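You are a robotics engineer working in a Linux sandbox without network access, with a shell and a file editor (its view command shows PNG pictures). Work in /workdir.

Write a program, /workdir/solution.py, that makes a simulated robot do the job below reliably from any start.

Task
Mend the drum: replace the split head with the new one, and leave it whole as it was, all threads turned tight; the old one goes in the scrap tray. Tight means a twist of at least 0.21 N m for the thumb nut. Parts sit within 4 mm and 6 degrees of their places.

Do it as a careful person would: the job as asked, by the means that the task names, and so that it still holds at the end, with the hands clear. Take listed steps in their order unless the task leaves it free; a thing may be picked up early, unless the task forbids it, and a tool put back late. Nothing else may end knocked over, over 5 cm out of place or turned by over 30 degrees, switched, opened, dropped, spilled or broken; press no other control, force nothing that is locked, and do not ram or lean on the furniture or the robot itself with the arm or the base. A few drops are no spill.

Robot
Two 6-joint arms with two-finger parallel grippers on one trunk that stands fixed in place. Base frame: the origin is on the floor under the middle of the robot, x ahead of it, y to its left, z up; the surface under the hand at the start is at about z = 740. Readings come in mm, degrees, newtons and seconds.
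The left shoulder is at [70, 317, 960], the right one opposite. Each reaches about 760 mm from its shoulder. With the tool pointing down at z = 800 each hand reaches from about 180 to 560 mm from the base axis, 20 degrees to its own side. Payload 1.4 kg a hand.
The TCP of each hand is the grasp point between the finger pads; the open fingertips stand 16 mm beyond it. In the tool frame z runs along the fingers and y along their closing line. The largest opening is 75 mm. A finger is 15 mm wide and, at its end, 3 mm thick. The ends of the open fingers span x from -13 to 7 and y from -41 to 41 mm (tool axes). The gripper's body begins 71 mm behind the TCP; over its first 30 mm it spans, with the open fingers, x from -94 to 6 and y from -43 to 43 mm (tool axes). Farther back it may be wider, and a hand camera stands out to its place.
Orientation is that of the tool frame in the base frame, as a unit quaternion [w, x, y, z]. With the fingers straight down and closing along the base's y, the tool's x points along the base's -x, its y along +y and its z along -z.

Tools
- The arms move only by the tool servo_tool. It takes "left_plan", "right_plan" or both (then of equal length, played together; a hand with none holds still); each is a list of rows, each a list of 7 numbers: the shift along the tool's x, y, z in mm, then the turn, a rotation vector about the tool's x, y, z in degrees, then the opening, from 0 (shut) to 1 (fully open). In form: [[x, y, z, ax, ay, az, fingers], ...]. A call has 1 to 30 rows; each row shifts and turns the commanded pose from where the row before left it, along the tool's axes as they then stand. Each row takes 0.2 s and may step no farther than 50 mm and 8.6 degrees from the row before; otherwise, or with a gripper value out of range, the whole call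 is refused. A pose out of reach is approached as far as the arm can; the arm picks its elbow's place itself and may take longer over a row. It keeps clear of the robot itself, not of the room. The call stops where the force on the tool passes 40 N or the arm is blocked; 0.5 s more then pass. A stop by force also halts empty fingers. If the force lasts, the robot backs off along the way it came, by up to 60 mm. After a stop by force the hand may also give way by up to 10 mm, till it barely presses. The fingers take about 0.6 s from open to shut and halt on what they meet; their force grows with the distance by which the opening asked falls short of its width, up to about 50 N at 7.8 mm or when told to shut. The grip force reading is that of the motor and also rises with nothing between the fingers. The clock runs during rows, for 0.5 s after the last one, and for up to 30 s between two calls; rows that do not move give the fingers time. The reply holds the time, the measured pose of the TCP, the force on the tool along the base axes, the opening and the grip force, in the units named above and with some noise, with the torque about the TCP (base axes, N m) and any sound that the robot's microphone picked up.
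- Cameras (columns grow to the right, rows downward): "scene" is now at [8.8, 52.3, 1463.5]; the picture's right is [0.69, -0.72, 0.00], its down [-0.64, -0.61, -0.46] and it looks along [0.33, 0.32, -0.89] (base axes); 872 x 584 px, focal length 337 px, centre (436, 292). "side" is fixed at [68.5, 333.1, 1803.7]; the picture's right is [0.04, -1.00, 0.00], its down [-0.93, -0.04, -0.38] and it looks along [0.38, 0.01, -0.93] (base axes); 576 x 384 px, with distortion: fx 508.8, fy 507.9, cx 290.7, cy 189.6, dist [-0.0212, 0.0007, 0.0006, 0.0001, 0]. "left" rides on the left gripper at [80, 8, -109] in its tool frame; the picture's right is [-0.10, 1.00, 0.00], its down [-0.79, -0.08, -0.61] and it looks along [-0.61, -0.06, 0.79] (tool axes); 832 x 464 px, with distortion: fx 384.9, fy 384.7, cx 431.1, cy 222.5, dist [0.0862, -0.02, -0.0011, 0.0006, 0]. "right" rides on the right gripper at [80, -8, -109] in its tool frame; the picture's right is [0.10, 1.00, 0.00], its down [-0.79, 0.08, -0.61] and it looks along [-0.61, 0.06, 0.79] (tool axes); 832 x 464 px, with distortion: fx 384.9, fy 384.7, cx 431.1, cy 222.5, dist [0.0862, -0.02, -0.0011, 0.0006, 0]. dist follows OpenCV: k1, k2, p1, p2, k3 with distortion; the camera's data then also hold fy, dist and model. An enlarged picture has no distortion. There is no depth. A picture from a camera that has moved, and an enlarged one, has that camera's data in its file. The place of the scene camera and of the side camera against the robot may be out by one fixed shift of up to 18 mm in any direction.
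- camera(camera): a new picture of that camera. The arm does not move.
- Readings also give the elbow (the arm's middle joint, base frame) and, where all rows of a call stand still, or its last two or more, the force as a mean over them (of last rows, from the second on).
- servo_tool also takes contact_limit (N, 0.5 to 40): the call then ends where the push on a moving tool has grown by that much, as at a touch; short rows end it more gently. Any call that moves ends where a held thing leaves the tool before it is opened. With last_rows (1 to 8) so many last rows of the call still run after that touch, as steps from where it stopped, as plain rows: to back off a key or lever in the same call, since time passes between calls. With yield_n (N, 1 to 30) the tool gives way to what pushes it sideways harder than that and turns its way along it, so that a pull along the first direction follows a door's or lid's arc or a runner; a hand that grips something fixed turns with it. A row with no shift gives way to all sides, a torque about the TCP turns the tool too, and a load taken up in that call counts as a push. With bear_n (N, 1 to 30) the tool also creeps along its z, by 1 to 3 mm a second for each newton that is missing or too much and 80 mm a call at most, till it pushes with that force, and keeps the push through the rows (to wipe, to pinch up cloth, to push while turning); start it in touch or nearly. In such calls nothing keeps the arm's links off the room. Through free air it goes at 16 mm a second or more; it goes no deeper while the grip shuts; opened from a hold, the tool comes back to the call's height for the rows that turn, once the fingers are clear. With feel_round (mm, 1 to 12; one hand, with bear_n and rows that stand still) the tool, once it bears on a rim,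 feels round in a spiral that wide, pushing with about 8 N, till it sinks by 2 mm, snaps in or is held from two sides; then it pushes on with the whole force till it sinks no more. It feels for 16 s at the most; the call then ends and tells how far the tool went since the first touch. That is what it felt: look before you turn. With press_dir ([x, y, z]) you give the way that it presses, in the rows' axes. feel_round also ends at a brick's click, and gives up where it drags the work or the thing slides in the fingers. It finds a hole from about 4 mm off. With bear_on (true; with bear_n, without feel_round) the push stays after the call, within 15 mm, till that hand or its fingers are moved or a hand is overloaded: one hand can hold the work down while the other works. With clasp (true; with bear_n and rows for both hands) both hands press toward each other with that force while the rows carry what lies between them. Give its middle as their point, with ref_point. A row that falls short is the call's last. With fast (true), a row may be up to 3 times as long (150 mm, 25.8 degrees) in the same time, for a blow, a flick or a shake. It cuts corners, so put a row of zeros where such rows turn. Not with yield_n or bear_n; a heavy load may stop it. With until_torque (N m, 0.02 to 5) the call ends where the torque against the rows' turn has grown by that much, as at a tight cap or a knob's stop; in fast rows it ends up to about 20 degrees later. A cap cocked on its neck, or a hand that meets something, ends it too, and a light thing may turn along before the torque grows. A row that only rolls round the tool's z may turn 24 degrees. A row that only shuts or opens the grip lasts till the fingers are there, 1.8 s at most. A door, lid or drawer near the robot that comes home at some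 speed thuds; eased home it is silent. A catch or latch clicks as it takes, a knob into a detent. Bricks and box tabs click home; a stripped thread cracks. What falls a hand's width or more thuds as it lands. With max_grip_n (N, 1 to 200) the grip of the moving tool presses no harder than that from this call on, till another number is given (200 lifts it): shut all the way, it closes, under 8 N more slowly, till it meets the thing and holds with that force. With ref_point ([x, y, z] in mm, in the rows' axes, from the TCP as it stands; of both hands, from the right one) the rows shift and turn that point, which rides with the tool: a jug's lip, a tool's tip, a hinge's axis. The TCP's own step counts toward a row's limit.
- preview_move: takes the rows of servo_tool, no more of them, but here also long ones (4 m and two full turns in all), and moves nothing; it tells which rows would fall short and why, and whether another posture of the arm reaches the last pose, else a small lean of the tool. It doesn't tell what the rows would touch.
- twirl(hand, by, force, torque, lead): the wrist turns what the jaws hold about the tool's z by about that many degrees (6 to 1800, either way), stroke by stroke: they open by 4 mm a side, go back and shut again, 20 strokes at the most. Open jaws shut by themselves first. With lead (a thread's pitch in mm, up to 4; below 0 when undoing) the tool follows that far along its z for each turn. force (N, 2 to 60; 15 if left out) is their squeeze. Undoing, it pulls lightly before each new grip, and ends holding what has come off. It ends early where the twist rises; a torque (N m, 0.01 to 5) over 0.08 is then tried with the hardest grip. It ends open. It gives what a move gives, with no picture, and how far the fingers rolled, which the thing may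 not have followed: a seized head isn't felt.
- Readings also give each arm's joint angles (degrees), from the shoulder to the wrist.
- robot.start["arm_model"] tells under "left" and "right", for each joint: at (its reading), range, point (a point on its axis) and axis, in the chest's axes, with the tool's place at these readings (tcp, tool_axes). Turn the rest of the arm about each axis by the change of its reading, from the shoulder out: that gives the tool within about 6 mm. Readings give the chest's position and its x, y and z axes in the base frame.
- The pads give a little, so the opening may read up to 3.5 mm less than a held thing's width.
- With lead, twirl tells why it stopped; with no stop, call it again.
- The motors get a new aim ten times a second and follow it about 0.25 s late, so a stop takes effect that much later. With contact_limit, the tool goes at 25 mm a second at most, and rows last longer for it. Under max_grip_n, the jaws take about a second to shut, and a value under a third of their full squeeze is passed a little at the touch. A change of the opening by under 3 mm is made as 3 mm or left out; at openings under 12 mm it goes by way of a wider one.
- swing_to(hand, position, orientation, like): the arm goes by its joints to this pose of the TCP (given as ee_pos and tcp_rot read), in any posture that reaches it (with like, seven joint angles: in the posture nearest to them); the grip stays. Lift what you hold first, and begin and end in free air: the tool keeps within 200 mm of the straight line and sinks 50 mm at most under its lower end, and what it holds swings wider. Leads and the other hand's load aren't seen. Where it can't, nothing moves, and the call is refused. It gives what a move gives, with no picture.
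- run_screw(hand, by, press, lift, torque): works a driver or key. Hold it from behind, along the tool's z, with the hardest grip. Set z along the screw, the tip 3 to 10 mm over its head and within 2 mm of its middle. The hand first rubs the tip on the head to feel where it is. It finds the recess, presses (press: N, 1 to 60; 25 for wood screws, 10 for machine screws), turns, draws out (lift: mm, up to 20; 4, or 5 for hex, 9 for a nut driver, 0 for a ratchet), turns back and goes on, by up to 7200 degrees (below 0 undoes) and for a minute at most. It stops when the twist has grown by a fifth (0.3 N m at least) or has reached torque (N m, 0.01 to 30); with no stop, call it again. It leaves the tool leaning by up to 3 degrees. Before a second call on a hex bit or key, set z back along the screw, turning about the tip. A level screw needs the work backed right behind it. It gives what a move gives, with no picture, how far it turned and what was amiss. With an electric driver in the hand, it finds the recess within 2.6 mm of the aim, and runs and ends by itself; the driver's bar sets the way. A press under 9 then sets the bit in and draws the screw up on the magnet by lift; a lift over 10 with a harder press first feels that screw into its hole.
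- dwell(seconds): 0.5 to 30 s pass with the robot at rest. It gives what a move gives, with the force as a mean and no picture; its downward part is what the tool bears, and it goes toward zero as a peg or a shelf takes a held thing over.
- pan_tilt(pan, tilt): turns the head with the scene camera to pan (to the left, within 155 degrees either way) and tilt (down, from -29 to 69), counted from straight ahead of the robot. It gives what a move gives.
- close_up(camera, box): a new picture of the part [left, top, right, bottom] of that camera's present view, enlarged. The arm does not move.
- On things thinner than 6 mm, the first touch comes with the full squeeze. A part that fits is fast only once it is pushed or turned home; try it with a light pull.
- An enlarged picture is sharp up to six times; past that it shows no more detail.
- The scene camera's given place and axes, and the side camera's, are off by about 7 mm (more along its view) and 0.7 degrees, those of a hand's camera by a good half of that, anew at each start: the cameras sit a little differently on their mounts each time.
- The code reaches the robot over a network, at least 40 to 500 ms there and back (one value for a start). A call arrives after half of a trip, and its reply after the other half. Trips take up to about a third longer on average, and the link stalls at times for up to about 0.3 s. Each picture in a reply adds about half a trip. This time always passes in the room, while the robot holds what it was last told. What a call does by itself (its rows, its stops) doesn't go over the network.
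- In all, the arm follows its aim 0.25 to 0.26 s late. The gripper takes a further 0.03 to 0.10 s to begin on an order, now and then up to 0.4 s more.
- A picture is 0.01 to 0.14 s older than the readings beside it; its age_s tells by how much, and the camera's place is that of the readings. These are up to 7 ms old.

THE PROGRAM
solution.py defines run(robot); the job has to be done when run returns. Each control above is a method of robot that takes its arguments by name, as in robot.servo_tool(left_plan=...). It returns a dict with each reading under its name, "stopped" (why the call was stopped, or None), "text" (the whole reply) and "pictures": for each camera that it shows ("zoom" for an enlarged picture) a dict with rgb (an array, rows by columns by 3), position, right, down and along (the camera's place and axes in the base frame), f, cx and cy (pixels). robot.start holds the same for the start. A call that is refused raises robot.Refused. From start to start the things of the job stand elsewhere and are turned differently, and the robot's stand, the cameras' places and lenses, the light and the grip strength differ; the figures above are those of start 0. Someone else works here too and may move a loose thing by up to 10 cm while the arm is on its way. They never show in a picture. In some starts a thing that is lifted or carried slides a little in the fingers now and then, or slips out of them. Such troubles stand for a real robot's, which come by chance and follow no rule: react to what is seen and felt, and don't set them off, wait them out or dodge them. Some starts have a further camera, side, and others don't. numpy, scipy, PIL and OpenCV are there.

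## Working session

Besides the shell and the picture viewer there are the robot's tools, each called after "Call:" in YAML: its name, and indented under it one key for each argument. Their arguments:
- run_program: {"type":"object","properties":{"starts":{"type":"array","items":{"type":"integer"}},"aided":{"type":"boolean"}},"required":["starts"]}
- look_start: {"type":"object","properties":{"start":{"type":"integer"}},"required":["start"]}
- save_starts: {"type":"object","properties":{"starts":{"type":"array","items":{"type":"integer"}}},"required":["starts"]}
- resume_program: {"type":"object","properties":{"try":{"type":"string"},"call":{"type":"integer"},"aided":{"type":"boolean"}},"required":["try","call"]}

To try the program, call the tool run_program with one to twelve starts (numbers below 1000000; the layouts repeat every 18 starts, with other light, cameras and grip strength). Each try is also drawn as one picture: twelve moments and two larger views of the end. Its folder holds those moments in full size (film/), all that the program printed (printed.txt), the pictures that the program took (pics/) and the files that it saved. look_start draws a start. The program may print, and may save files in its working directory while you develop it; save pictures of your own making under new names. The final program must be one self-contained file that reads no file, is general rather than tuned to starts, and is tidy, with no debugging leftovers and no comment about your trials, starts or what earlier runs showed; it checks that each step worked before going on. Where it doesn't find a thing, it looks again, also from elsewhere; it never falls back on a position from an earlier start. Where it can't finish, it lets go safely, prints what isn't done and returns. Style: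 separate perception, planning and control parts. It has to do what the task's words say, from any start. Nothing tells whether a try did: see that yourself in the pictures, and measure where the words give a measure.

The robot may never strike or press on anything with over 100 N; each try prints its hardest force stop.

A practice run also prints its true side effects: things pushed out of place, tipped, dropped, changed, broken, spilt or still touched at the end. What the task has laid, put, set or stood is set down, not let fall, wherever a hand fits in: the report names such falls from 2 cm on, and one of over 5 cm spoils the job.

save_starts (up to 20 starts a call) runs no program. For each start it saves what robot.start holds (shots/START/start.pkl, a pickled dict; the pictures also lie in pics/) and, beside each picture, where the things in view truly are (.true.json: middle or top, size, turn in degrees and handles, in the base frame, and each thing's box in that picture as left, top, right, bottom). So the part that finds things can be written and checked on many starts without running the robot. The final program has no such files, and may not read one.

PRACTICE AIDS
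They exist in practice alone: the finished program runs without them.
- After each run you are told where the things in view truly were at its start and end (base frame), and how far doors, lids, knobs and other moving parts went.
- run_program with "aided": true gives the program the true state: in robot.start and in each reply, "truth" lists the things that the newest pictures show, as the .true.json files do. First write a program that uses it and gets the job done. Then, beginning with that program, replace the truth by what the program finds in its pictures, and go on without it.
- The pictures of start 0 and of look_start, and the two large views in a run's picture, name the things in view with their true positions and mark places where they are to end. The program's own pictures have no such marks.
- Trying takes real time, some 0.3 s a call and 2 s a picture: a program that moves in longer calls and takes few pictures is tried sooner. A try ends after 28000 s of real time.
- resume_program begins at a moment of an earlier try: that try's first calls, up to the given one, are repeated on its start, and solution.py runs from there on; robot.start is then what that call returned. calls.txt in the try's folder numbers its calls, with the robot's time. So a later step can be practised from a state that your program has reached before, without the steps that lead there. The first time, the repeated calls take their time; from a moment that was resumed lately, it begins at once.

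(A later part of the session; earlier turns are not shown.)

```bash
cd /workdir && cat src/80_heads.py src/90_job.py
```

```text
# ======================================================================================
# The job: the heads
# ======================================================================================

class HeadWork:
    """Carries a head by its edge, with the hand coming from the side."""

    def __init__(self, crew, name, source, target):
        self.world, self.eyes, self.name = crew.world, crew.eyes, name
        if crew.load:
            roll = 90 if crew.arm.load_pose[1, 2] * tool_turn(0, 90, 90)[2, 1] > 0 else -90
            self.taking = self.leaving = plan_side_grip(self.world, crew.arm.reach.holding(), roll, target)[1]
        else:
            _, self.taking, self.leaving = plan_head_move(self.world, crew.reaches, source, target)
        if self.leaving is None:
            raise Mishap(f"no arm can carry the {name} from the {source} to the {target}")
        fresh = self.leaving.side not in crew.calibrated
        self.arm = crew.take_arm(self.leaving.side)
        if fresh and not crew.load:
            _, *grips = plan_head_move(self.world, [self.arm.reach], source, target)
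            self.taking, self.leaving = grips if grips[1] else (self.taking, self.leaving)
        note('HEAD', source, self.taking.side, self.taking.roll, self.taking.azimuth, self.taking.pitch, self.leaving.azimuth, self.leaving.pitch, 't', self.arm.reply['t'])  #DBG

    def enter(self, name, level, depth):
        """Bring the open fingers round the head's edge; returns where that edge is."""
        arm, grip = self.arm, self.taking

        def edge():
            return grip.edge(self.world.place(name, level)[:3, 3])
        arm.travel(arm.joints(grip.pose(edge() + 25 * UP, -25, HEAD_CLEAR)), HEAD_CLEAR)
        self.eyes.confirm(arm, name)
        arm.glide(grip.pose(edge() - 4 * UP, -20, HEAD_CLEAR), step=6, free=True)
        self.eyes.look(arm, name, doubts=Eyes.DOUBTS[:2])
        T = grip.pose(edge() - 4 * UP, depth, HEAD_CLEAR)
        arm.glide(T, step=4)
        note('   enter miss', arm.miss(T), arm.force)  #DBG
        if np.linalg.norm(arm.miss(T)) > 9:
            raise Mishap(f"the fingers did not get round the {self.name}")
        return edge()

    def lift(self, depth, rise, drift=(0, 0, 0)):
        """Close on the head, which then lies flat between the pads, and raise it."""
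        arm, flat = self.arm, SideGrip(self.arm.name, self.taking.roll, 0, 0)
        arm.grip(0)
        by_ring = arm.width < HEAD_HEIGHT - 5
        arm.hold(self.name, inv(flat.pose(flat.edge(np.zeros(3)), *((5, arm.width + 1) if by_ring else (depth, HEAD_HEIGHT)))))
        self.world.remove(self.name)
        arm.hoist(rise, 6, drift, free=True)
        self.eyes.check_load(arm)

    def take_from_shell(self):
        """Tilt the head up on the lower finger until it lies along the fingers, and only then close them."""
        arm, grip = self.arm, self.taking
        edge = self.enter("drum", HEAD_SEAT, SHALLOW - 1)
        self.world.touch()
        tilt = np.radians(grip.pitch + 1)
        raised = edge + (HEAD_RADIUS + SHELL_RADIUS) * (np.sin(tilt) * UP + (1 - np.cos(tilt)) * grip.ahead)
        arm.glide(grip.pose(edge + 20 * UP, SHALLOW, HEAD_CLEAR), step=4)
        arm.glide(grip.pose(raised, SHALLOW + 5, HEAD_HEIGHT), step=4)
        self.lift(SHALLOW + 3, 40, 3 * grip.ahead)

    def take_from_rest(self):
        arm, world, grip = self.arm, self.world, self.taking
        q = plan_view(arm.reach, arm.mount, world.place(self.name, 40)[:3, 3], 0, 280, 40)
        if q is not None:
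            arm.travel(q, Arm.FULL_WIDTH)
            self.eyes.confirm(arm, self.name)
        edge = self.enter(self.name, NEW_HEAD_LEVEL, DEEP)
        arm.glide(grip.pose(edge + 135 * np.sin(np.radians(grip.pitch)) * UP, DEEP, HEAD_HEIGHT), step=4)
        world.stand("rest", world.place(self.name))
        self.lift(DEEP, 45)

    def open(self):
        """Let the held head down on the lower finger."""
        self.arm.unload()
        self.arm.grip(24)
        self.arm.grip(HEAD_CLEAR)

    def leave_in_tray(self):
        """Stand the far edge on the tray's floor, then lower the near edge on the lower finger."""
        arm, world, grip = self.arm, self.world, self.leaving

        def touching():
            T = grip.pose(tray_edge(world, grip), SHALLOW, HEAD_HEIGHT)
            return shift(z=TABLE + TRAY_FLOOR - apply(T @ arm.load_pose, HEAD.rim)[:, 2].min()) @ T
        self.eyes.look(self.eyes.scene, "tray")
        arm.travel(arm.joints(shift(z=35) @ touching()))
        self.eyes.check_load(arm)
        self.eyes.confirm(arm, "tray")
        arm.glide(shift(z=-5) @ touching(), step=5)
        edge, rises = tray_edge(world, grip), np.arange(10.0, 30, 3)
        self.open()
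        free = arm.reach.ease([grip.pose(edge + rise * UP, SHALLOW, HEAD_CLEAR) for rise in rises], HEAD_CLEAR) > 3
        rise = rises[np.argmax(free)] if free.any() else rises[-1]
        world.stand(self.name, shift(*(edge + HEAD_RADIUS * grip.ahead)), (8, 8, 1))
        arm.glide(grip.pose(edge + rise * UP, SHALLOW, HEAD_CLEAR), step=5)
        arm.glide(grip.pose(edge + (rise + 4) * UP, -12, HEAD_CLEAR), step=4)
        arm.glide(grip.pose(edge + 70 * UP, -12, HEAD_CLEAR), step=10)

    def lay_on_shell(self):
        """Hook the far side of the collar over the shell, then let the near side down on the lower finger."""
        arm, world, grip = self.arm, self.world, self.leaving

        def hooking(beyond, above):
            """The tool pose that has the collar's far lip so far beyond and above the shell's far rim."""
            lying = grip.turn @ arm.load_pose
            lip = apply(lying, SHELL_RADIUS * unit((grip.ahead @ lying[:3, :3]) * [1, 1, 0]))
            return shift(*(world.place("drum", SHELL_TOP + above)[:3, 3] + (SHELL_RADIUS + beyond) * grip.ahead - lip)) @ grip.turn
        self.eyes.look(self.eyes.scene, "drum")
        arm.travel(arm.joints(hooking(4, 35)))
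        for above in (10, -10):
            self.eyes.check_load(arm)
            self.eyes.look(arm, "drum", doubts=Eyes.DOUBTS[:2])
            self.eyes.sight(arm)
            arm.glide(hooking(4, above), step=4)
        arm.glide(hooking(-1, -11), step=2)
        world.touch()
        world.fitted[self.name] = SEATS[self.name]
        self.open()
        edge = grip.edge(world.place("drum", HEAD_SEAT)[:3, 3])
        over_rim = SHELL_TOP - HEAD_SEAT + 6
        for rise, depth, step in ((over_rim + DEEP * np.sin(np.radians(grip.pitch)), DEEP, 4), (over_rim, 4, 3), (-3, 4, 3),
                                  (-3, -20, 5), (30, -25, 10)):
            arm.glide(grip.pose(edge + rise * UP, depth, HEAD_CLEAR), step=step)


# ======================================================================================
# The job as a whole
# ======================================================================================

class Job:
    """The steps of the repair. Each one starts from what the world holds, so it can be repeated after a mishap."""

    TRIES = 7

    def __init__(self, robot):
        self.crew = Crew(robot)
        self.world = self.crew.world
        self.tight = set()
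        self.steps = [("find the parts", self.crew.survey),
                      ("take the thumb nuts off", self.remove_nuts),
                      ("take the hoop off", self.remove_hoop),
                      ("put the split head in the scrap tray", self.scrap_old_head),
                      ("lay the new head on the shell", self.fit_new_head),
                      ("put the hoop back", self.fit_hoop),
                      ("put the thumb nuts back", self.fit_nuts),
                      ("tighten the thumb nuts", self.tighten_nuts),
                      ("check the drum", self.check)]

    def nut_order(self, rods, crosswise=False):
        crew = self.crew
        order = plan_nut_order(self.world, crew.reaches, crew.arm and crew.arm.name, rods, crosswise)
        return sorted(order, key=lambda i: NUTS[i] != crew.load)

    def remove_nuts(self):
        crew, world = self.crew, self.world
        world.remove("hoop's place")
        plan = plan_hoop(world, crew.reaches, crew.eye)
        if plan:
            world.stand("hoop's place", plan[2])
        keep_out = head_room(world, crew.reaches)
        for i in self.nut_order([i for i, name in enumerate(NUTS) if not world.stands_on(name, 0)]):
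            if NUTS[i] in world.fitted:
                NutWork(crew, i).take_off()
            NutCarry(crew, i, keep_out).stand()
        world.remove("hoop's place")

    def take_hoop(self):
        crew = self.crew
        if not crew.load:
            side, grip = needed(plan_hoop_take(self.world, crew.reaches, crew.eye), "no arm can take the hoop")
            HoopWork(crew, side).take(grip)

    def remove_hoop(self):
        crew, world = self.crew, self.world
        if "hoop" in world.fitted:
            side, grip, spot = needed(plan_hoop(world, crew.reaches, crew.eye), "no arm can carry the hoop to a free place")
            HoopWork(crew, side).take(grip)
        else:
            self.take_hoop()
            spot = plan_hoop_spot(world, crew.reaches, crew.arm.name, inv(crew.arm.load_pose), crew.arm.tool)[1]
        HoopWork(crew, crew.arm.name).set_down(needed(spot, "there is no place for the hoop"))

    def scrap_old_head(self):
        crew, world = self.crew, self.world
        if "old head" not in world.standing:
            work = HeadWork(crew, "old head", "drum", "tray")
            if not crew.load:
                work.take_from_shell()
            work.leave_in_tray()
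            if not crew.find("old head"):
                world.lose("old head", world.pose("old head"))
                raise Mishap("the split head is not seen in the scrap tray")
        if not world.stands_on("old head", TRAY_FLOOR):
            raise Unfinished("the split head does not lie in the scrap tray")

    def sits_well(self, name, tilt):
        """Whether a part that should be on the drum lies level on its seat."""
        T = self.crew.fitted_pose(name)
        if not near_seat(name, T):
            self.world.lose(name, self.world.pose(name))
            raise Mishap(f"the {name} is not seen on its seat")
        return tilt_of(T) < tilt and np.linalg.norm(T[:3, 3] - SEATS[name][:3, 3]) < 5

    def fit_new_head(self):
        crew, world = self.crew, self.world
        for _ in range(4):
            if "new head" in world.fitted and self.sits_well("new head", 2.5):
                return
            if "new head" in world.standing and not world.stands_on("new head", NEW_HEAD_LEVEL):
                raise Unfinished("the new head lies where no finger gets under it")
            on_shell = "new head" in world.fitted
            work = HeadWork(crew, "new head", "drum" if on_shell else "rest", "drum")
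            if on_shell:
                work.take_from_shell()
            elif not crew.load:
                work.take_from_rest()
            work.lay_on_shell()
        raise Mishap("the new head does not lie level on the shell")

    def fit_hoop(self):
        crew, world = self.crew, self.world
        for _ in range(4):
            if "hoop" in world.fitted and self.sits_well("hoop", 2.0):
                return
            self.take_hoop()
            quarter = plan_hoop_quarter(world, crew.arm.reach, inv(crew.arm.load_pose), crew.eye)
            HoopWork(crew, crew.arm.name).put_on(quarter)
        raise Mishap("the hoop does not lie level on the head")

    def fit_nuts(self):
        world = self.world
        rods = [i for i, name in enumerate(NUTS) if name not in world.fitted or world.fitted[name][2, 3] > NUT_SEAT + 1.1]
        for i in self.nut_order(rods):
            if NUTS[i] not in world.fitted:
                NutCarry(self.crew, i).fetch()
            NutWork(self.crew, i).run_down()

    def tighten_nuts(self):
        for i in self.nut_order(sorted(set(range(4)) - self.tight), crosswise=True):
            NutWork(self.crew, i).tighten()
            self.tight.add(i)

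    def check(self):
        crew, world = self.crew, self.world
        for name in world.fitted:
            T = crew.fitted_pose(name) if name != "new head" else SEATS[name]
            if T is None or np.linalg.norm(T[:3, 3] - SEATS[name][:3, 3]) > 5:
                raise Unfinished(f"the {name} is not seen on its seat")
        astray = world.astray()
        note('astray', astray[:2, 3], heading(astray[:, 0]))  #DBG
        if np.hypot(*astray[:2, 3]) > 45 or abs(heading(astray[:, 0])) > 28:
            raise Unfinished("the drum has crept from its place")

    def persist(self, step):
        """Carry a step out, looking again and repeating it after each mishap."""
        mishaps, trouble = collections.Counter(), None
        while max(mishaps.values(), default=0) < self.TRIES:
            try:
                if trouble and self.crew.arm:
                    self.crew.recover()
                return step()
            except Mishap as mishap:
                trouble = str(mishap)
                mishaps[len(self.world.fitted), len(self.tight)] += 1
                print(f"Trying again: {trouble}")
                trace()  #DBG
        raise Unfinished(trouble)

    def withdraw(self):
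        """Set down what is held and take the hands clear, as far as that can be done."""
        crew = self.crew
        for _ in range(3):
            try:
                if crew.load:
                    crew.put_aside()
                if crew.arm and not crew.load:
                    crew.arm.back_off()
                    crew.park(crew.arm)
                return
            except Mishap as mishap:
                print(f"While withdrawing: {mishap}")

    def do(self):
        while self.steps:
            try:
                checkpoint(self)  #DBG
                self.persist(self.steps[0][1])
            except Unfinished as reason:
                self.withdraw()
                print(f"Stopped because {reason}. Not done: {', '.join(text for text, _ in self.steps)}.")
                return
            del self.steps[0]
        self.withdraw()
        print("The drum is mended.")


def run(robot):
    Job(robot).do()
```

```bash
cd /workdir && cat src/70_nuts.py
```

```text
# ======================================================================================
# The job: thumb nuts
# ======================================================================================

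KNOB_FIRM = 24.0        # opening asked of fingers that hold a knob


class NutWork:
    """Turns the thumb nut of one rod in strokes about its own axis."""

    HOVER = 13.0        # rise of the hand at which the fingers pass over the knob
    LOWEST = 2.5        # a nut nearer to its seat than this is taken higher up, so that the fingers pass over the hoop
    SNUG = 0.25         # N m at which a nut is taken to have met its seat

    def __init__(self, crew, i):
        self.world, self.eyes, self.i, self.name = crew.world, crew.eyes, i, NUTS[i]
        self.arm = crew.take_arm(needed(plan_strokes(self.world, crew.reaches, i), f"the {self.name} is out of reach").side)
        self.strokes = needed(plan_strokes(self.world, [self.arm.reach], i), f"the {self.name} is out of reach")
        self.azimuth = self.entry = self.strokes.middle     # of the hand now, and as it last went down round the knob
        self.leads = {}
        note('NUT', i, self.strokes.side, self.strokes.lean, round(self.strokes.lo), round(self.strokes.hi), 't', self.arm.reply['t'])  #DBG

    @property
    def undone(self):
        """Turns by which the nut stands over its seat."""
        return self.world.fitted[self.name][2, 3] - NUT_SEAT

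    def grip_pose(self, azimuth, rise=0.0):
        return nut_grip(self.world.rod(self.i, NUT_SEAT + max(self.undone, self.LOWEST) + rise), azimuth, self.strokes.lean)

    def arc(self, azimuth, step, offset=np.zeros(3), rise=0.0, drift=np.zeros(3)):
        """Read joint values that carry the hand round the nut, and by a drift, and then rest."""
        shares = np.r_[gentle_shares(int(abs(azimuth - self.azimuth) / step) + 2), 1]
        poses = [shift(*(s * drift)) @ self.grip_pose(self.azimuth + s * (azimuth - self.azimuth), rise) @ shift(*offset)
                 for s in shares]
        return list(self.arm.joints(np.array(poses)))

    def approach(self, first, last):
        """Come over the nut and look at it from both ends of a stroke that will run from first to last."""
        self.arm.travel(self.arm.joints(self.grip_pose(last, self.HOVER + 10)), NUT_CLEAR)
        self.azimuth = last
        self.eyes.confirm(self.arm, "drum")
        self.swing((first + last) / 2)
        self.regrip(first)

    def let_go(self):
        """Open and raise the fingers over the knob; one that has caught on the hoop is turned back out."""
        arm, hover = self.arm, self.grip_pose(self.azimuth, self.HOVER)
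        arm.glide(hover, opening=NUT_CLEAR, fast=True)
        if arm.miss(hover)[2] > 7: note('   let go miss', arm.miss(hover), arm.width, arm.force)  #DBG
        if arm.miss(hover)[2] > 9:
            arm.play(self.arc(self.entry, 6, rise=self.HOVER), KNOB_FIRM + 8)
            raise Mishap(f"the fingers did not come free of the {self.name}")

    def swing(self, azimuth):
        """Let go, go round over the knob, and look."""
        self.let_go()
        self.arm.play(self.arc(azimuth, 24, rise=self.HOVER), fast=True)
        self.azimuth = azimuth
        if not self.eyes.look(self.arm, "drum"):
            raise Mishap("the drum is not seen under the hand")

    def regrip(self, azimuth):
        """Bring the open fingers round the knob where the next stroke begins."""
        self.swing(azimuth)
        self.entry = azimuth
        self.leads[azimuth] = self.arm.settle(self.grip_pose(azimuth), 7, self.leads.get(azimuth, np.zeros(3)))

    def homing(self, degrees):
        """A drift of the hand that draws a drum which has crept back toward its place."""
        astray = self.world.rod(self.i, drum="home") - self.world.rod(self.i)
        distance = np.linalg.norm(astray) + 1e-9
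        return astray / distance * np.clip(0.5 * (distance - 5), 0, 9) * min(abs(degrees) / 90, 1)

    def stroke(self, azimuth, step=24.0, press=0.0, **options):
        """Close on the knob and turn it to an azimuth; returns whether a torque that was asked for ended that."""
        arm, start, asked = self.arm, self.arm.tool, azimuth - self.azimuth
        offset = np.clip(arm.miss(self.grip_pose(self.azimuth)), (-3, 0, -3), (3, 0, 1.5))
        path = self.arc(azimuth, step, offset, drift=self.homing(asked) + (asked / 360 - press) * UP)
        try:
            twisted = arm.play(path, KNOB_FIRM, fast=step > 8.5, **options)
        finally:
            turned = asked / 2 + wrap(heading(arm.tool[:, 1]) - heading(start[:, 1]) - asked / 2)
            self.azimuth += turned
            self.world.fitted[self.name] = rod_pose(self.i, NUT_SEAT + max(self.undone + turned / 360, 0))
            self.world.touch()
        note('   stroke %.1f -> %.2f' % (turned, self.undone), twisted or '', 'homing', self.homing(asked)[:2], 'end miss', arm.miss(self.grip_pose(self.azimuth) @ shift(*offset)), 'w', arm.width, 'Mz', arm.torque[2], 'F', arm.force)  #DBG
        if arm.width < KNOB_FIRM + 2:
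            raise Mishap(f"the {self.name} is not between the fingers")
        return twisted

    def drum_yaw(self):
        """How far the drum stands turned from its place; it is looked at again if it has been touched."""
        if self.world.touched and not any(self.eyes.look(viewer, "drum") for viewer in (self.eyes.scene, self.arm)):
            raise Mishap("the drum is not seen")
        return heading(self.world.astray()[:, 0])

    # --- off

    def loosen(self):
        """Undo the first bit slowly, and see that the drum does not turn along."""
        before = self.drum_yaw()
        self.stroke(self.azimuth + 25, step=4)
        along = self.drum_yaw() - before
        if along > 10:
            self.stroke(self.azimuth - along, step=4)
            raise Mishap(f"the drum turns along with the {self.name}")

    def take_off(self):
        arm, strokes = self.arm, self.strokes
        self.approach(strokes.lo, strokes.hi)
        if self.undone < 0.1:
            self.loosen()
        while self.undone < THREAD + 3:
            if self.azimuth > strokes.hi - 20:
                self.regrip(strokes.lo)
            self.stroke(min(strokes.hi, self.azimuth + max(360 * (THREAD + 0.35 - self.undone), 60)))
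            if self.undone > THREAD + 0.3 and self.lift_off():
                return
        raise Mishap(f"the {self.name} does not come off")

    def lift_off(self):
        """Draw an undone nut off its rod; returns False if it still holds."""
        arm, world, counted = self.arm, self.world, self.world.fitted[self.name]
        world.fitted[self.name] = rod_pose(self.i, NUT_SEAT + THREAD)
        self.regrip(self.strokes.middle - 15)
        self.stroke(self.strokes.middle + 15, step=8)
        start = arm.tool
        arm.glide(shift(z=11) @ start, step=3)
        note('   lift', arm.tool[:3, 3] - start[:3, 3], arm.force)  #DBG
        if arm.tool[2, 3] - start[2, 3] < 5:
            arm.glide(start, step=3)
            world.fitted[self.name] = counted
            return False
        arm.hold(self.name, inv(start) @ world.place("drum") @ world.fitted[self.name])
        world.remove(self.name)
        arm.glide(shift(z=30) @ start, step=8, free=True)
        self.eyes.check_load(arm)
        self.eyes.look(arm, "drum")
        return True

    # --- on

    def run_down(self):
        """Spin the nut down to a little above its seat."""
        strokes = self.strokes
        self.approach(strokes.hi, strokes.lo)
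        while self.undone > 1.05:
            if self.azimuth < strokes.lo + 20:
                self.regrip(strokes.hi)
            goal = max(strokes.lo, self.azimuth - 360 * (self.undone - 0.95))
            if self.stroke(goal, press=2.5 * (self.undone > THREAD - 1), until_torque=self.SNUG) and self.draw_up():
                break
        self.swing(self.azimuth)

    def draw_up(self):
        """Turn a nut that has met its seat on in small steps, until it turns no more or the drum begins to turn
        with it; returns False if the twist was not that of the seat."""
        before, twists = self.drum_yaw(), []
        for _ in range(8):
            if self.azimuth < self.strokes.lo + 8:
                self.regrip(self.strokes.hi)
            self.stroke(self.azimuth - 6, step=4)
            twists.append(self.arm.torque[2])
            note('   twist', twists[-1], tr(self))  #DBG
            if max(twists[-2:]) < 0.15 and len(twists) > 1:
                return False
            if twists[-1] > 0.45 or (twists[-1] > 0.15 and self.drum_yaw() < before - 1.5):
                break
        if max(twists) < self.SNUG:
            return False
        self.world.fitted[self.name] = SEATS[self.name]
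        return True

    def tighten(self):
        strokes = self.strokes
        self.approach(strokes.hi, strokes.lo)
        for _ in range(int(360 * (THREAD + 2) / 50)):
            if self.azimuth < strokes.lo + 20:
                self.regrip(strokes.hi)
            before = self.drum_yaw()
            twisted = self.stroke(max(strokes.lo, self.azimuth - 55), step=6, until_torque=self.SNUG)
            if (twisted or self.drum_yaw() < before - 6) and self.draw_up():
                self.swing(self.azimuth)
                return
        raise Mishap(f"the {self.name} does not get tight")


class NutCarry:
    """Carries the thumb nut of one rod to the table and back."""

    def __init__(self, crew, i, keep_out=()):
        self.crew, self.world, self.eyes = crew, crew.world, crew.eyes
        self.i, self.name, self.keep_out = i, NUTS[i], keep_out

    def pick_up(self, pinch):
        arm, world = self.crew.take_arm(needed(pinch, f"the {self.name} is out of reach").side), self.world
        note('PICK', self.name, pinch.side, round(pinch.azimuth), pinch.lean, pinch.height, 'tilt %.0f' % tilt_of(world.pose(self.name)))  #DBG
        arm.travel(arm.joints(shift(z=30) @ pinch.pose(world.pose(self.name))), NUT_WIDE)
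        tilt = tilt_of(world.pose(self.name))
        self.eyes.confirm(arm, self.name)
        nut = world.pose(self.name)
        if abs(tilt_of(nut) - tilt) > 20:
            raise Mishap(f"the {self.name} lies otherwise than it seemed")
        arm.settle(pinch.pose(nut), 8, free=True)
        arm.grip(33)
        arm.hold(self.name, pinch.held(inv(arm.tool) @ nut))
        world.remove(self.name)
        arm.glide(shift(z=35) @ arm.tool, step=10, opening=KNOB_FIRM if pinch.height > KNOB_FOOT else 0, free=True)
        self.eyes.check_load(arm)

    def set_down(self):
        arm, world = self.crew.arm, self.world
        place, azimuth, lying = needed(plan_nut_spot(world, arm.reach, arm.load_pose, world.rod(self.i), self.keep_out),
                                       f"there is no place for the {self.name}")
        note('  spot', place, round(azimuth), lying, 'lean %.0f' % held_lean(arm.load_pose))  #DBG
        arm.travel(arm.joints(carrying(arm.load_pose, place + 20 * UP, azimuth, lying)))
        self.eyes.check_load(arm)
        if not arm.lower(carrying(arm.load_pose, place, azimuth, lying)):
            raise Mishap(f"the {self.name} did not meet the table")
        arm.relax()
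        world.lay(self.name, rested(NUT, arm.tool @ arm.load_pose, TABLE))
        arm.unload()
        arm.grip(33)
        arm.glide(shift(z=30) @ arm.tool, step=10, opening=NUT_WIDE)
        self.eyes.confirm(arm, self.name)

    def stand(self):
        """Leave the nut standing on the table; one that has fallen takes more than one move."""
        for _ in range(4):
            if self.world.stands_on(self.name, 0):
                return
            if not self.crew.load:
                self.pick_up(plan_righting(self.world, self.crew.reaches, self.name))
            self.set_down()
        raise Mishap(f"the {self.name} does not stand")

    def fetch(self):
        """Bring the nut to its rod; it is set down and taken anew until it sits well enough in the fingers."""
        crew, world = self.crew, self.world
        for _ in range(5):
            if not crew.load:
                pinch = None if world.toppled(self.name) else plan_fetch(world, crew.reaches, self.i)
                self.pick_up(pinch or plan_righting(world, crew.reaches, self.name))
            azimuth = plan_slip(world, crew.arm.reach, self.i, crew.arm.load_pose)
            if azimuth is not None:
                return self.slip_on(azimuth)
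            self.set_down()
        raise Mishap(f"the {self.name} cannot be brought to its rod")

    def slip_on(self, azimuth):
        """Lower the held nut over its rod and leave it there."""
        arm, world, lead = self.crew.arm, self.world, np.zeros(3)
        arm.travel(arm.joints(carrying(arm.load_pose, world.rod(self.i, ROD_TOP + 28), azimuth)))
        self.eyes.confirm(arm, "drum")
        for attempt in range(8):
            arm.glide(carrying(arm.load_pose, world.rod(self.i, ROD_TOP + 26) + lead, azimuth), step=6)
            self.eyes.look(arm, "drum")
            tip = self.eyes.rod_tip(arm, self.i)

            def miss():
                return apply(arm.tool, arm.load_pose[:3, 3]) - tip
            for _ in range(3):
                T = carrying(arm.load_pose, tip + lead, azimuth)
                arm.glide(shift(z=-5) @ T, step=4)
                landing = miss()
                if landing[2] > -2.5:
                    arm.wind(shift(z=-5) @ T, 0, 1.5 + 0.2 * attempt, 2)
                arm.glide(shift(z=-12) @ T, step=4)
                world.touch()
                note('INSERT', attempt, lead, 'landing', landing, 'miss', miss(), 'F', arm.force)  #DBG
                if miss()[2] < -4.5:
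                    break
                lead = lead - landing * [0.7, 0.7, 0]
                arm.glide(shift(z=12) @ T, step=6)
            self.eyes.check_load(arm)
            if -11.5 < miss()[2] < -4.5 and np.hypot(*miss()[:2]) < 5:
                arm.relax()
                arm.unload()
                world.fitted[self.name] = rod_pose(self.i, NUT_SEAT + THREAD)
                arm.glide(shift(z=25) @ arm.tool, step=8, opening=NUT_CLEAR)
                return
        raise Mishap(f"the {self.name} does not go over its rod")
```

```bash
cd /workdir && cat src/20_shapes.py src/30_estimate.py
```

```text
# ======================================================================================
# Perception: the shapes of the parts
# ======================================================================================

TABLE = 740.0
PLATE = np.array([(-60, -410, 870), (152, 410, 895.0)])  # corners of the robot's shoulder plate
ROD_CIRCLE, ROD_TOP = 99.0, 86.0
HEAD_SEAT, HOOP_SEAT, NUT_SEAT = 60.8, 68.8, 71.8       # undersides of the parts above the table
SHELL_RADIUS, SHELL_TOP = 76.0, 74.8
HEAD_RADIUS, HEAD_HEIGHT = 84.5, 16.0
HOOP_WALL, HOOP_HEIGHT, EAR_REACH = 82.6, 24.0, 109.0
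NUT_HEIGHT, KNOB_RADIUS, KNOB_FOOT = 37.2, 14.1, 23.3
THREAD = 6.5                                            # mm, and so turns, from a nut's seat to where it comes free
NEW_HEAD_LEVEL = 31.0                                   # underside of the new head on its rest
TRAY_HALF, TRAY_FLOOR, TRAY_HEIGHT = 115.0, 4.0, 30.0
LEAFLET_HEIGHT = 270.0
RIM, FLANGE, EAR, KNOB, BARREL, FILM, RING, ROD, LUG, SHELL = range(10)
QUARTERS = [turn(z=90 * i) for i in range(4)]
RING_TILTS = {0: 1, 8: 6, 16: 12, 24: 16, 32: 20, 40: 24}   # ways to lie: a tilt, and in how many directions it is tried


class Group:
    """Shapes that move as one; the muted ones only hide the others."""

    def __init__(self, parts, muted=()):
        self.parts, self.muted = list(parts), list(muted)

    def edges(self, eye):
        return np.vstack([moved_rows(T, shape.edges(apply(inv(T), eye))) for shape, T in self.parts])

    def hides(self, P, eye):
        hidden = np.zeros(len(P), bool)
        for shape, T in self.parts + self.muted:
            hidden |= shape.hides(apply(inv(T), P), apply(inv(T), eye))
        return hidden


class Nut:
    """Thumb nut; the origin is the middle of the barrel's open end."""

    radius, height = KNOB_RADIUS, NUT_HEIGHT
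    rim = np.vstack([circle(r, z, 12)[:, :3] for r, z in ((6.6, 0), (KNOB_RADIUS, KNOB_FOOT), (KNOB_RADIUS, NUT_HEIGHT - 1))])
    tilts, spins = {0: 1, 45: 8, 85: 16, 130: 8, 180: 1}, (0,)
    likely, sure = 0.36, 0.52   # shares of its edges that must match: where it is expected, and anywhere else

    def edges(self, eye):
        r = KNOB_RADIUS
        knob = [(r - 1, KNOB_FOOT), (r, KNOB_FOOT + 1), (r, NUT_HEIGHT - 2.1), (r - 2.1, NUT_HEIGHT)]
        barrel = outline([(6.6, 0), (6.6, KNOB_FOOT)], eye, 0.8, tag=BARREL, ends=(True, False))
        apart = ~behind_cylinder(barrel[:, :3], eye, r + 1, KNOB_FOOT - 0.5, NUT_HEIGHT)
        return np.vstack([outline(knob, eye, 1.5, dark=1, tag=KNOB), barrel[apart]])

    def hides(self, P, eye):
        return (behind_cylinder(P, eye, 13.2, KNOB_FOOT + 0.5, NUT_HEIGHT - 1.5)
                | behind_cylinder(P, eye, 6.2, 0.3, KNOB_FOOT))


class RodTip:
    """The end of a rod that stands out over the hoop; the origin is the middle of its flat top."""

    def edges(self, eye):
        return np.vstack([outline([(2.95, -13), (2.95, -1.1), (2, 0)], eye, 0.5, tag=ROD, ends=(False, False)),
                          circle(2, 0, 0.3, tag=ROD)])

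    def hides(self, P, eye):
        return np.zeros(len(P), bool)


class Hoop:
    """Hoop with four ears; the origin is the middle of its underside."""

    radius, height = EAR_REACH - 8, HOOP_HEIGHT
    rim = np.vstack([circle(89, 0, 25)[:, :3], [EAR_REACH * direction(90 * i) for i in range(4)]])
    tilts, spins = RING_TILTS, range(0, 90, 6)
    likely, sure = 0.3, 0.35

    def __init__(self):
        ear = polyline([(89, -10, 3), (109, -10, 3), (109, 10, 3), (89, 10, 3)], tag=EAR)
        self.rows = np.vstack([circle(81.1, HOOP_HEIGHT, dark=(1, 0), tag=RIM),
                               circle(84.1, HOOP_HEIGHT, dark=(-1, 0), tag=RIM),
                               circle(89, 3, 5, tag=FLANGE), circle(89, 0, 5, tag=FLANGE),
                               *(moved_rows(T, ear) for T in QUARTERS)])

    def edges(self, eye):
        return self.rows

    def hides(self, P, eye):
        hidden = np.zeros(len(P), bool)
        for r, z0, z1 in ((81.6, 0, 23.5), (83.6, 0, 23.5), (86, 0.4, 2.6), (88.4, 0.4, 2.6)):
            hidden |= behind_cylinder(P, eye, r, z0, z1, hollow=True)
        for T in QUARTERS:
            hidden |= behind_box(apply(T, P), apply(T, eye), (85, -9.6, 0.4), (108.6, 9.6, 2.6))
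        return hidden


class Head:
    """Drum head: a film over a ring; the origin is the middle of the ring's underside."""

    radius, height, rim = HEAD_RADIUS, HEAD_HEIGHT, circle(HEAD_RADIUS, 0, 25)[:, :3]
    tilts, spins = RING_TILTS, (0,)
    likely, sure = 0.3, 0.35

    def __init__(self):
        self.rows = np.vstack([circle(78.9, HEAD_HEIGHT, dark=(1, -1), tag=FILM),
                               circle(HEAD_RADIUS, 8, 4, tag=RING), circle(HEAD_RADIUS, 0, 4, tag=RING)])

    def edges(self, eye):
        """Seen edge-on, the far side of the film could be taken for the near side of the ring, so it is left out."""
        edge_on = abs(eye[2] - HEAD_HEIGHT / 2) < 0.15 * np.hypot(*eye[:2])
        return self.rows[self.rows[:, :2] @ eye[:2] > HEAD_RADIUS ** 2] if edge_on else self.rows

    def hides(self, P, eye):
        return behind_cylinder(P, eye, 78.4, 1, HEAD_HEIGHT - 0.3) | behind_cylinder(P, eye, 84, 0.3, 7.7)


class Shell:
    """Drum shell with its foot, lugs and rods; the origin is on the table under its middle."""

    radius, height = ROD_CIRCLE + KNOB_RADIUS, NUT_SEAT + NUT_HEIGHT

    def edges(self, eye):
        rows = [circle(84, 0, 5, dark=(-1, 0), tag=SHELL)]
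        for T in QUARTERS:
            at = T @ shift(ROD_CIRCLE)
            rows.append(moved_rows(at, outline([(3, 46), (3, ROD_TOP)], apply(inv(at), eye), tag=ROD, ends=(False, True))))
        return np.vstack(rows)

    def hides(self, P, eye):
        hidden = behind_cylinder(P, eye, 75.5, 0, 74.5) | behind_cylinder(P, eye, 83.5, 0.3, 5)
        for T in QUARTERS:
            hidden |= behind_box(apply(T, P), apply(T, eye), (76, -6.5, 24), (105, 6.5, 44))
        return hidden


class Tray:
    """Square tray; the origin is on the table under its middle."""

    radius, height = 1.42 * TRAY_HALF, TRAY_HEIGHT

    def __init__(self):
        def square(half, z):
            return [moved_rows(T, polyline([(half, -half, z), (half, half, z)], 5)) for T in QUARTERS]
        self.rows = np.vstack(square(TRAY_HALF, TRAY_HEIGHT) + square(TRAY_HALF, 0) + square(TRAY_HALF - 5, TRAY_FLOOR))

    def edges(self, eye):
        return self.rows

    def hides(self, P, eye):
        lo, hi = (TRAY_HALF - 4.5, 0.5 - TRAY_HALF, 0.3), (TRAY_HALF - 0.5, TRAY_HALF - 0.5, TRAY_HEIGHT - 0.5)
        return np.any([behind_box(apply(T, P), apply(T, eye), lo, hi) for T in QUARTERS], 0)


class Fingers:
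    """Both fingers at an opening, in the tool's frame."""

    SECTIONS = ((16, -5, 2.7), (1.5, -18, 5.2), (-11, -27, 7.4), (-48, -62, 22.4), (-62, -94, 22.8))  # z, -x end, thickness

    def __init__(self, width):
        self.half = width / 2

    def edges(self, eye):
        rows = []
        for s in (-1, 1):
            back = [(6, s * (self.half + t), z) for z, _, t in self.SECTIONS[:4]]
            face = [(x, s * self.half, z) for z, x in ((16, 6), (16, -5), (1.5, -18))]
            rows += [polyline(back, 1.0, dark=(0, -s, 0)), polyline(face, 1.5, dark=(0, s, 0)),
                     polyline([(6, s * self.half, 16), back[0]], 0.4, dark=(0, 0, -1), tag=1)]
        return np.vstack(rows)

    def hides(self, P, eye):
        return np.zeros(len(P), bool)

    def hulls(self):
        """Convex pieces that together hold the fingers and the gripper's body."""
        out = [np.array([(x, y, z) for x in (6, -94) for y in (-62, 62) for z in (-61, -85)], float)]
        for s in (-1, 1):
            corners = [[(x, s * (self.half + y), z) for x in (6, x0) for y in (0, t)] for z, x0, t in self.SECTIONS]
            out += [np.array(a + b, float) for a, b in zip(corners[:-1], corners[1:])]
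        return out


class Block:
    """An upright cylinder that is only kept clear of."""

    def __init__(self, radius, height):
        self.radius, self.height = radius, height


def middle_of(shape, T):
    return apply(T, shape.height / 2 * UP)


def rested(shape, T, z):
    """A part's pose, raised or lowered until its lowest point is at a height."""
    return shift(z=z - apply(T, shape.rim)[:, 2].min()) @ T


def rod_pose(i, height=0.0):
    return QUARTERS[i] @ shift(ROD_CIRCLE, 0, height)


NUT, ROD_TIP, HOOP, HEAD, BARE_SHELL, TRAY = Nut(), RodTip(), Hoop(), Head(), Shell(), Tray()
NUTS = ("first nut", "second nut", "third nut", "fourth nut")
SHAPES = {"drum": BARE_SHELL, "tray": TRAY, "old head": HEAD, "new head": HEAD, "hoop": HOOP, **dict.fromkeys(NUTS, NUT),
          "rest": Block(71, NEW_HEAD_LEVEL + HEAD_HEIGHT), "hoop's place": Block(HOOP.radius, HOOP.height)}
SEATS = {"old head": shift(z=HEAD_SEAT), "new head": shift(z=HEAD_SEAT), "hoop": shift(z=HOOP_SEAT),
         **{name: rod_pose(i, NUT_SEAT) for i, name in enumerate(NUTS)}}
AS_FOUND = {name: T for name, T in SEATS.items() if name != "new head"}


def near_seat(name, T):
    """Whether a part with this pose in the drum's frame (None: unseen) is on its rod, on the shell or over the rods."""
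    if T is None:
        return False
    off = T[:3, 3] - SEATS[name][:3, 3]
    if name in NUTS:
        return np.hypot(*off[:2]) < 5 and off[2] < THREAD + 5
    return np.linalg.norm(off) < (5 if name == "hoop" else 28) and tilt_of(T) < (3 if name == "hoop" else 16)


def drum_shape(fitted, muted=()):
    """The shell with the parts that are on it, given as their poses by name."""
    parts = [(BARE_SHELL, np.eye(4))] + [(SHAPES[name], T) for name, T in fitted.items()]
    return Group([part for part in parts if part[0] not in muted], [part for part in parts if part[0] in muted])


# ======================================================================================
# Perception: where the hands and the things truly are
# ======================================================================================

class Estimator:
    """Kalman filter over the errors of the arms and of the scene camera, and the places (x, y, yaw) of things that
    stand level. An arm's errors: joint offsets, a shift and turn of its base, of its hand, and the joints' play."""

    JOINTS, BASE, HAND, PLAY, SIZE = slice(0, 6), slice(6, 12), slice(12, 18), slice(18, 24), 24
    PLAY_SIZE = np.array([0.1, 0.04, 0.04, 0.08, 0.08, 0.08])
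    PRIOR = np.r_[1.5, 1.5, 1.5, 4, 4, 3, 6, 6, 6, 1.2, 1.2, 1, 4, 4, 4, 1.5, 1.5, 2, PLAY_SIZE]

    def __init__(self):
        self.x, self.P = np.zeros(0), np.zeros((0, 0))
        self.slots, self.kin = {}, {}
        self._slot("scene", np.zeros(9), (10, 10, 10, 5, 5, 7, 0.7, 0.7, 0.7))

    def _slot(self, name, value, sigma):
        if name not in self.slots:
            self.slots[name] = np.arange(len(self.x), len(self.x) + len(value))
            self.x, self.P = np.pad(self.x, (0, len(value))), np.pad(self.P, (0, len(value)))
        i = self.slots[name]
        self.x[i], self.P[i], self.P[:, i] = value, 0, 0
        self.P[i, i] = np.square(sigma)

    def add_arm(self, side, kin):
        """The errors are large in angle but leave the fingertips near their read place, which ties them together."""
        self.kin[side] = kin
        self._slot(side, np.zeros(self.SIZE), self.PRIOR)
        q, i = np.array([0, 25, -10, 70, 0, 0.0]), self.slots[side]
        H = self._jacobian(lambda x: self.tool(side, q, x), self.x, i)[:3]
        gain = self.P @ H.T @ np.linalg.inv(H @ self.P @ H.T + 10 ** 2 * np.eye(3))
        self.P -= gain @ H @ self.P

    def put(self, name, T, sigma=(10, 10, 5)):
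        self._slot(name, [T[0, 3], T[1, 3], heading(T[:, 0])], sigma)

    def mark(self, name, thing):
        """Remember where a thing is now, so that later corrections of the whole scene move the mark too."""
        self._slot(name, self.x[self.slots[thing]], np.zeros(3))
        i, j = self.slots[name], self.slots[thing]
        self.P[i] = self.P[j]
        self.P[:, i] = self.P[:, j]

    def doubt(self, name, mm, degrees):
        i = self.slots[name]
        self.P[i, i] += np.square([mm, mm, degrees])

    def place(self, name, height=0.0, x=None):
        px, py, yaw = (self.x if x is None else x)[self.slots[name]]
        return upright(px, py, TABLE + height, yaw)

    def _errors(self, side, x=None):
        e = (self.x if x is None else x)[self.slots[side]]
        at = shift(*self.kin[side].base)
        return e[self.JOINTS] + e[self.PLAY], at @ twist(e[self.BASE]) @ inv(at), twist(e[self.HAND])

    def tool(self, side, q, x=None):
        """True tool pose at read joint values."""
        offsets, base, hand = self._errors(side, x)
        return base @ self.kin[side].forward(q + offsets) @ hand

    def joints(self, side, T):
        """Read joint values that put the tool truly at T."""
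        offsets, base, hand = self._errors(side)
        return self.kin[side].inverse(inv(base) @ T @ inv(hand)) - offsets

    def arm_moved(self, side, change):
        """The play in a joint is forgotten as the joint moves, and the other errors drift a little."""
        i = self.slots[side]
        keep = np.exp(-np.abs(change) / 3.0)
        play = i[self.PLAY]
        self.x[play] *= keep
        self.P[play] *= keep[:, None]
        self.P[:, play] *= keep
        self.P[play, play] += self.PLAY_SIZE ** 2 * (1 - keep ** 2)
        self.P[i[self.JOINTS], i[self.JOINTS]] += 0.02 ** 2 * min(np.abs(change).max() / 45, 1)

    @staticmethod
    def _jacobian(function, x, indices):
        H, back = np.zeros((6, len(x))), inv(function(x))
        for i in indices:
            step = x.copy()
            step[i] += 0.01
            D = back @ function(step)
            H[:, i] = np.r_[D[:3, 3], np.degrees([D[2, 1], D[0, 2], D[1, 0]])] / 0.01
        return H

    def camera(self, viewer, x=None):
        """True pose of a hand's camera or of the scene camera."""
        if viewer.name in self.kin:
            return self.tool(viewer.name, viewer.q, x) @ viewer.mount
        e = (self.x if x is None else x)[self.slots[viewer.name]]
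        return shift(*e[:3]) @ viewer.given @ twist(e[3:])

    def _view(self, viewer, name, height):
        def seen(x):
            return inv(self.camera(viewer, x)) @ self.place(name, height, x)
        return seen, np.r_[self.slots[viewer.name], self.slots[name]]

    def expect(self, viewer, name, height, noise):
        """Pose and covariance of a thing in the frame of a camera; noise is that of the single picture."""
        seen, indices = self._view(viewer, name, height)
        H = self._jacobian(seen, self.x, indices)
        return seen(self.x), H @ self.P @ H.T + np.diag(np.square(noise))

    def observe(self, viewer, name, height, noise, fit):
        """Take in a fit that was made with expect's result as its prior."""
        seen, indices = self._view(viewer, name, height)
        x = self.x
        for _ in range(3):
            H = self._jacobian(seen, x, indices)
            precision = np.linalg.inv(H @ self.P @ H.T + np.diag(np.square(noise)))
            gain = self.P @ H.T @ precision
            x = self.x + gain @ (untwist(inv(seen(x)) @ fit.T) + H @ (x - self.x))
        self.x = x
        self.P = self.P - gain @ H @ self.P + gain @ np.linalg.inv(fit.info + precision) @ gain.T
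        self.P = (self.P + self.P.T) / 2
```

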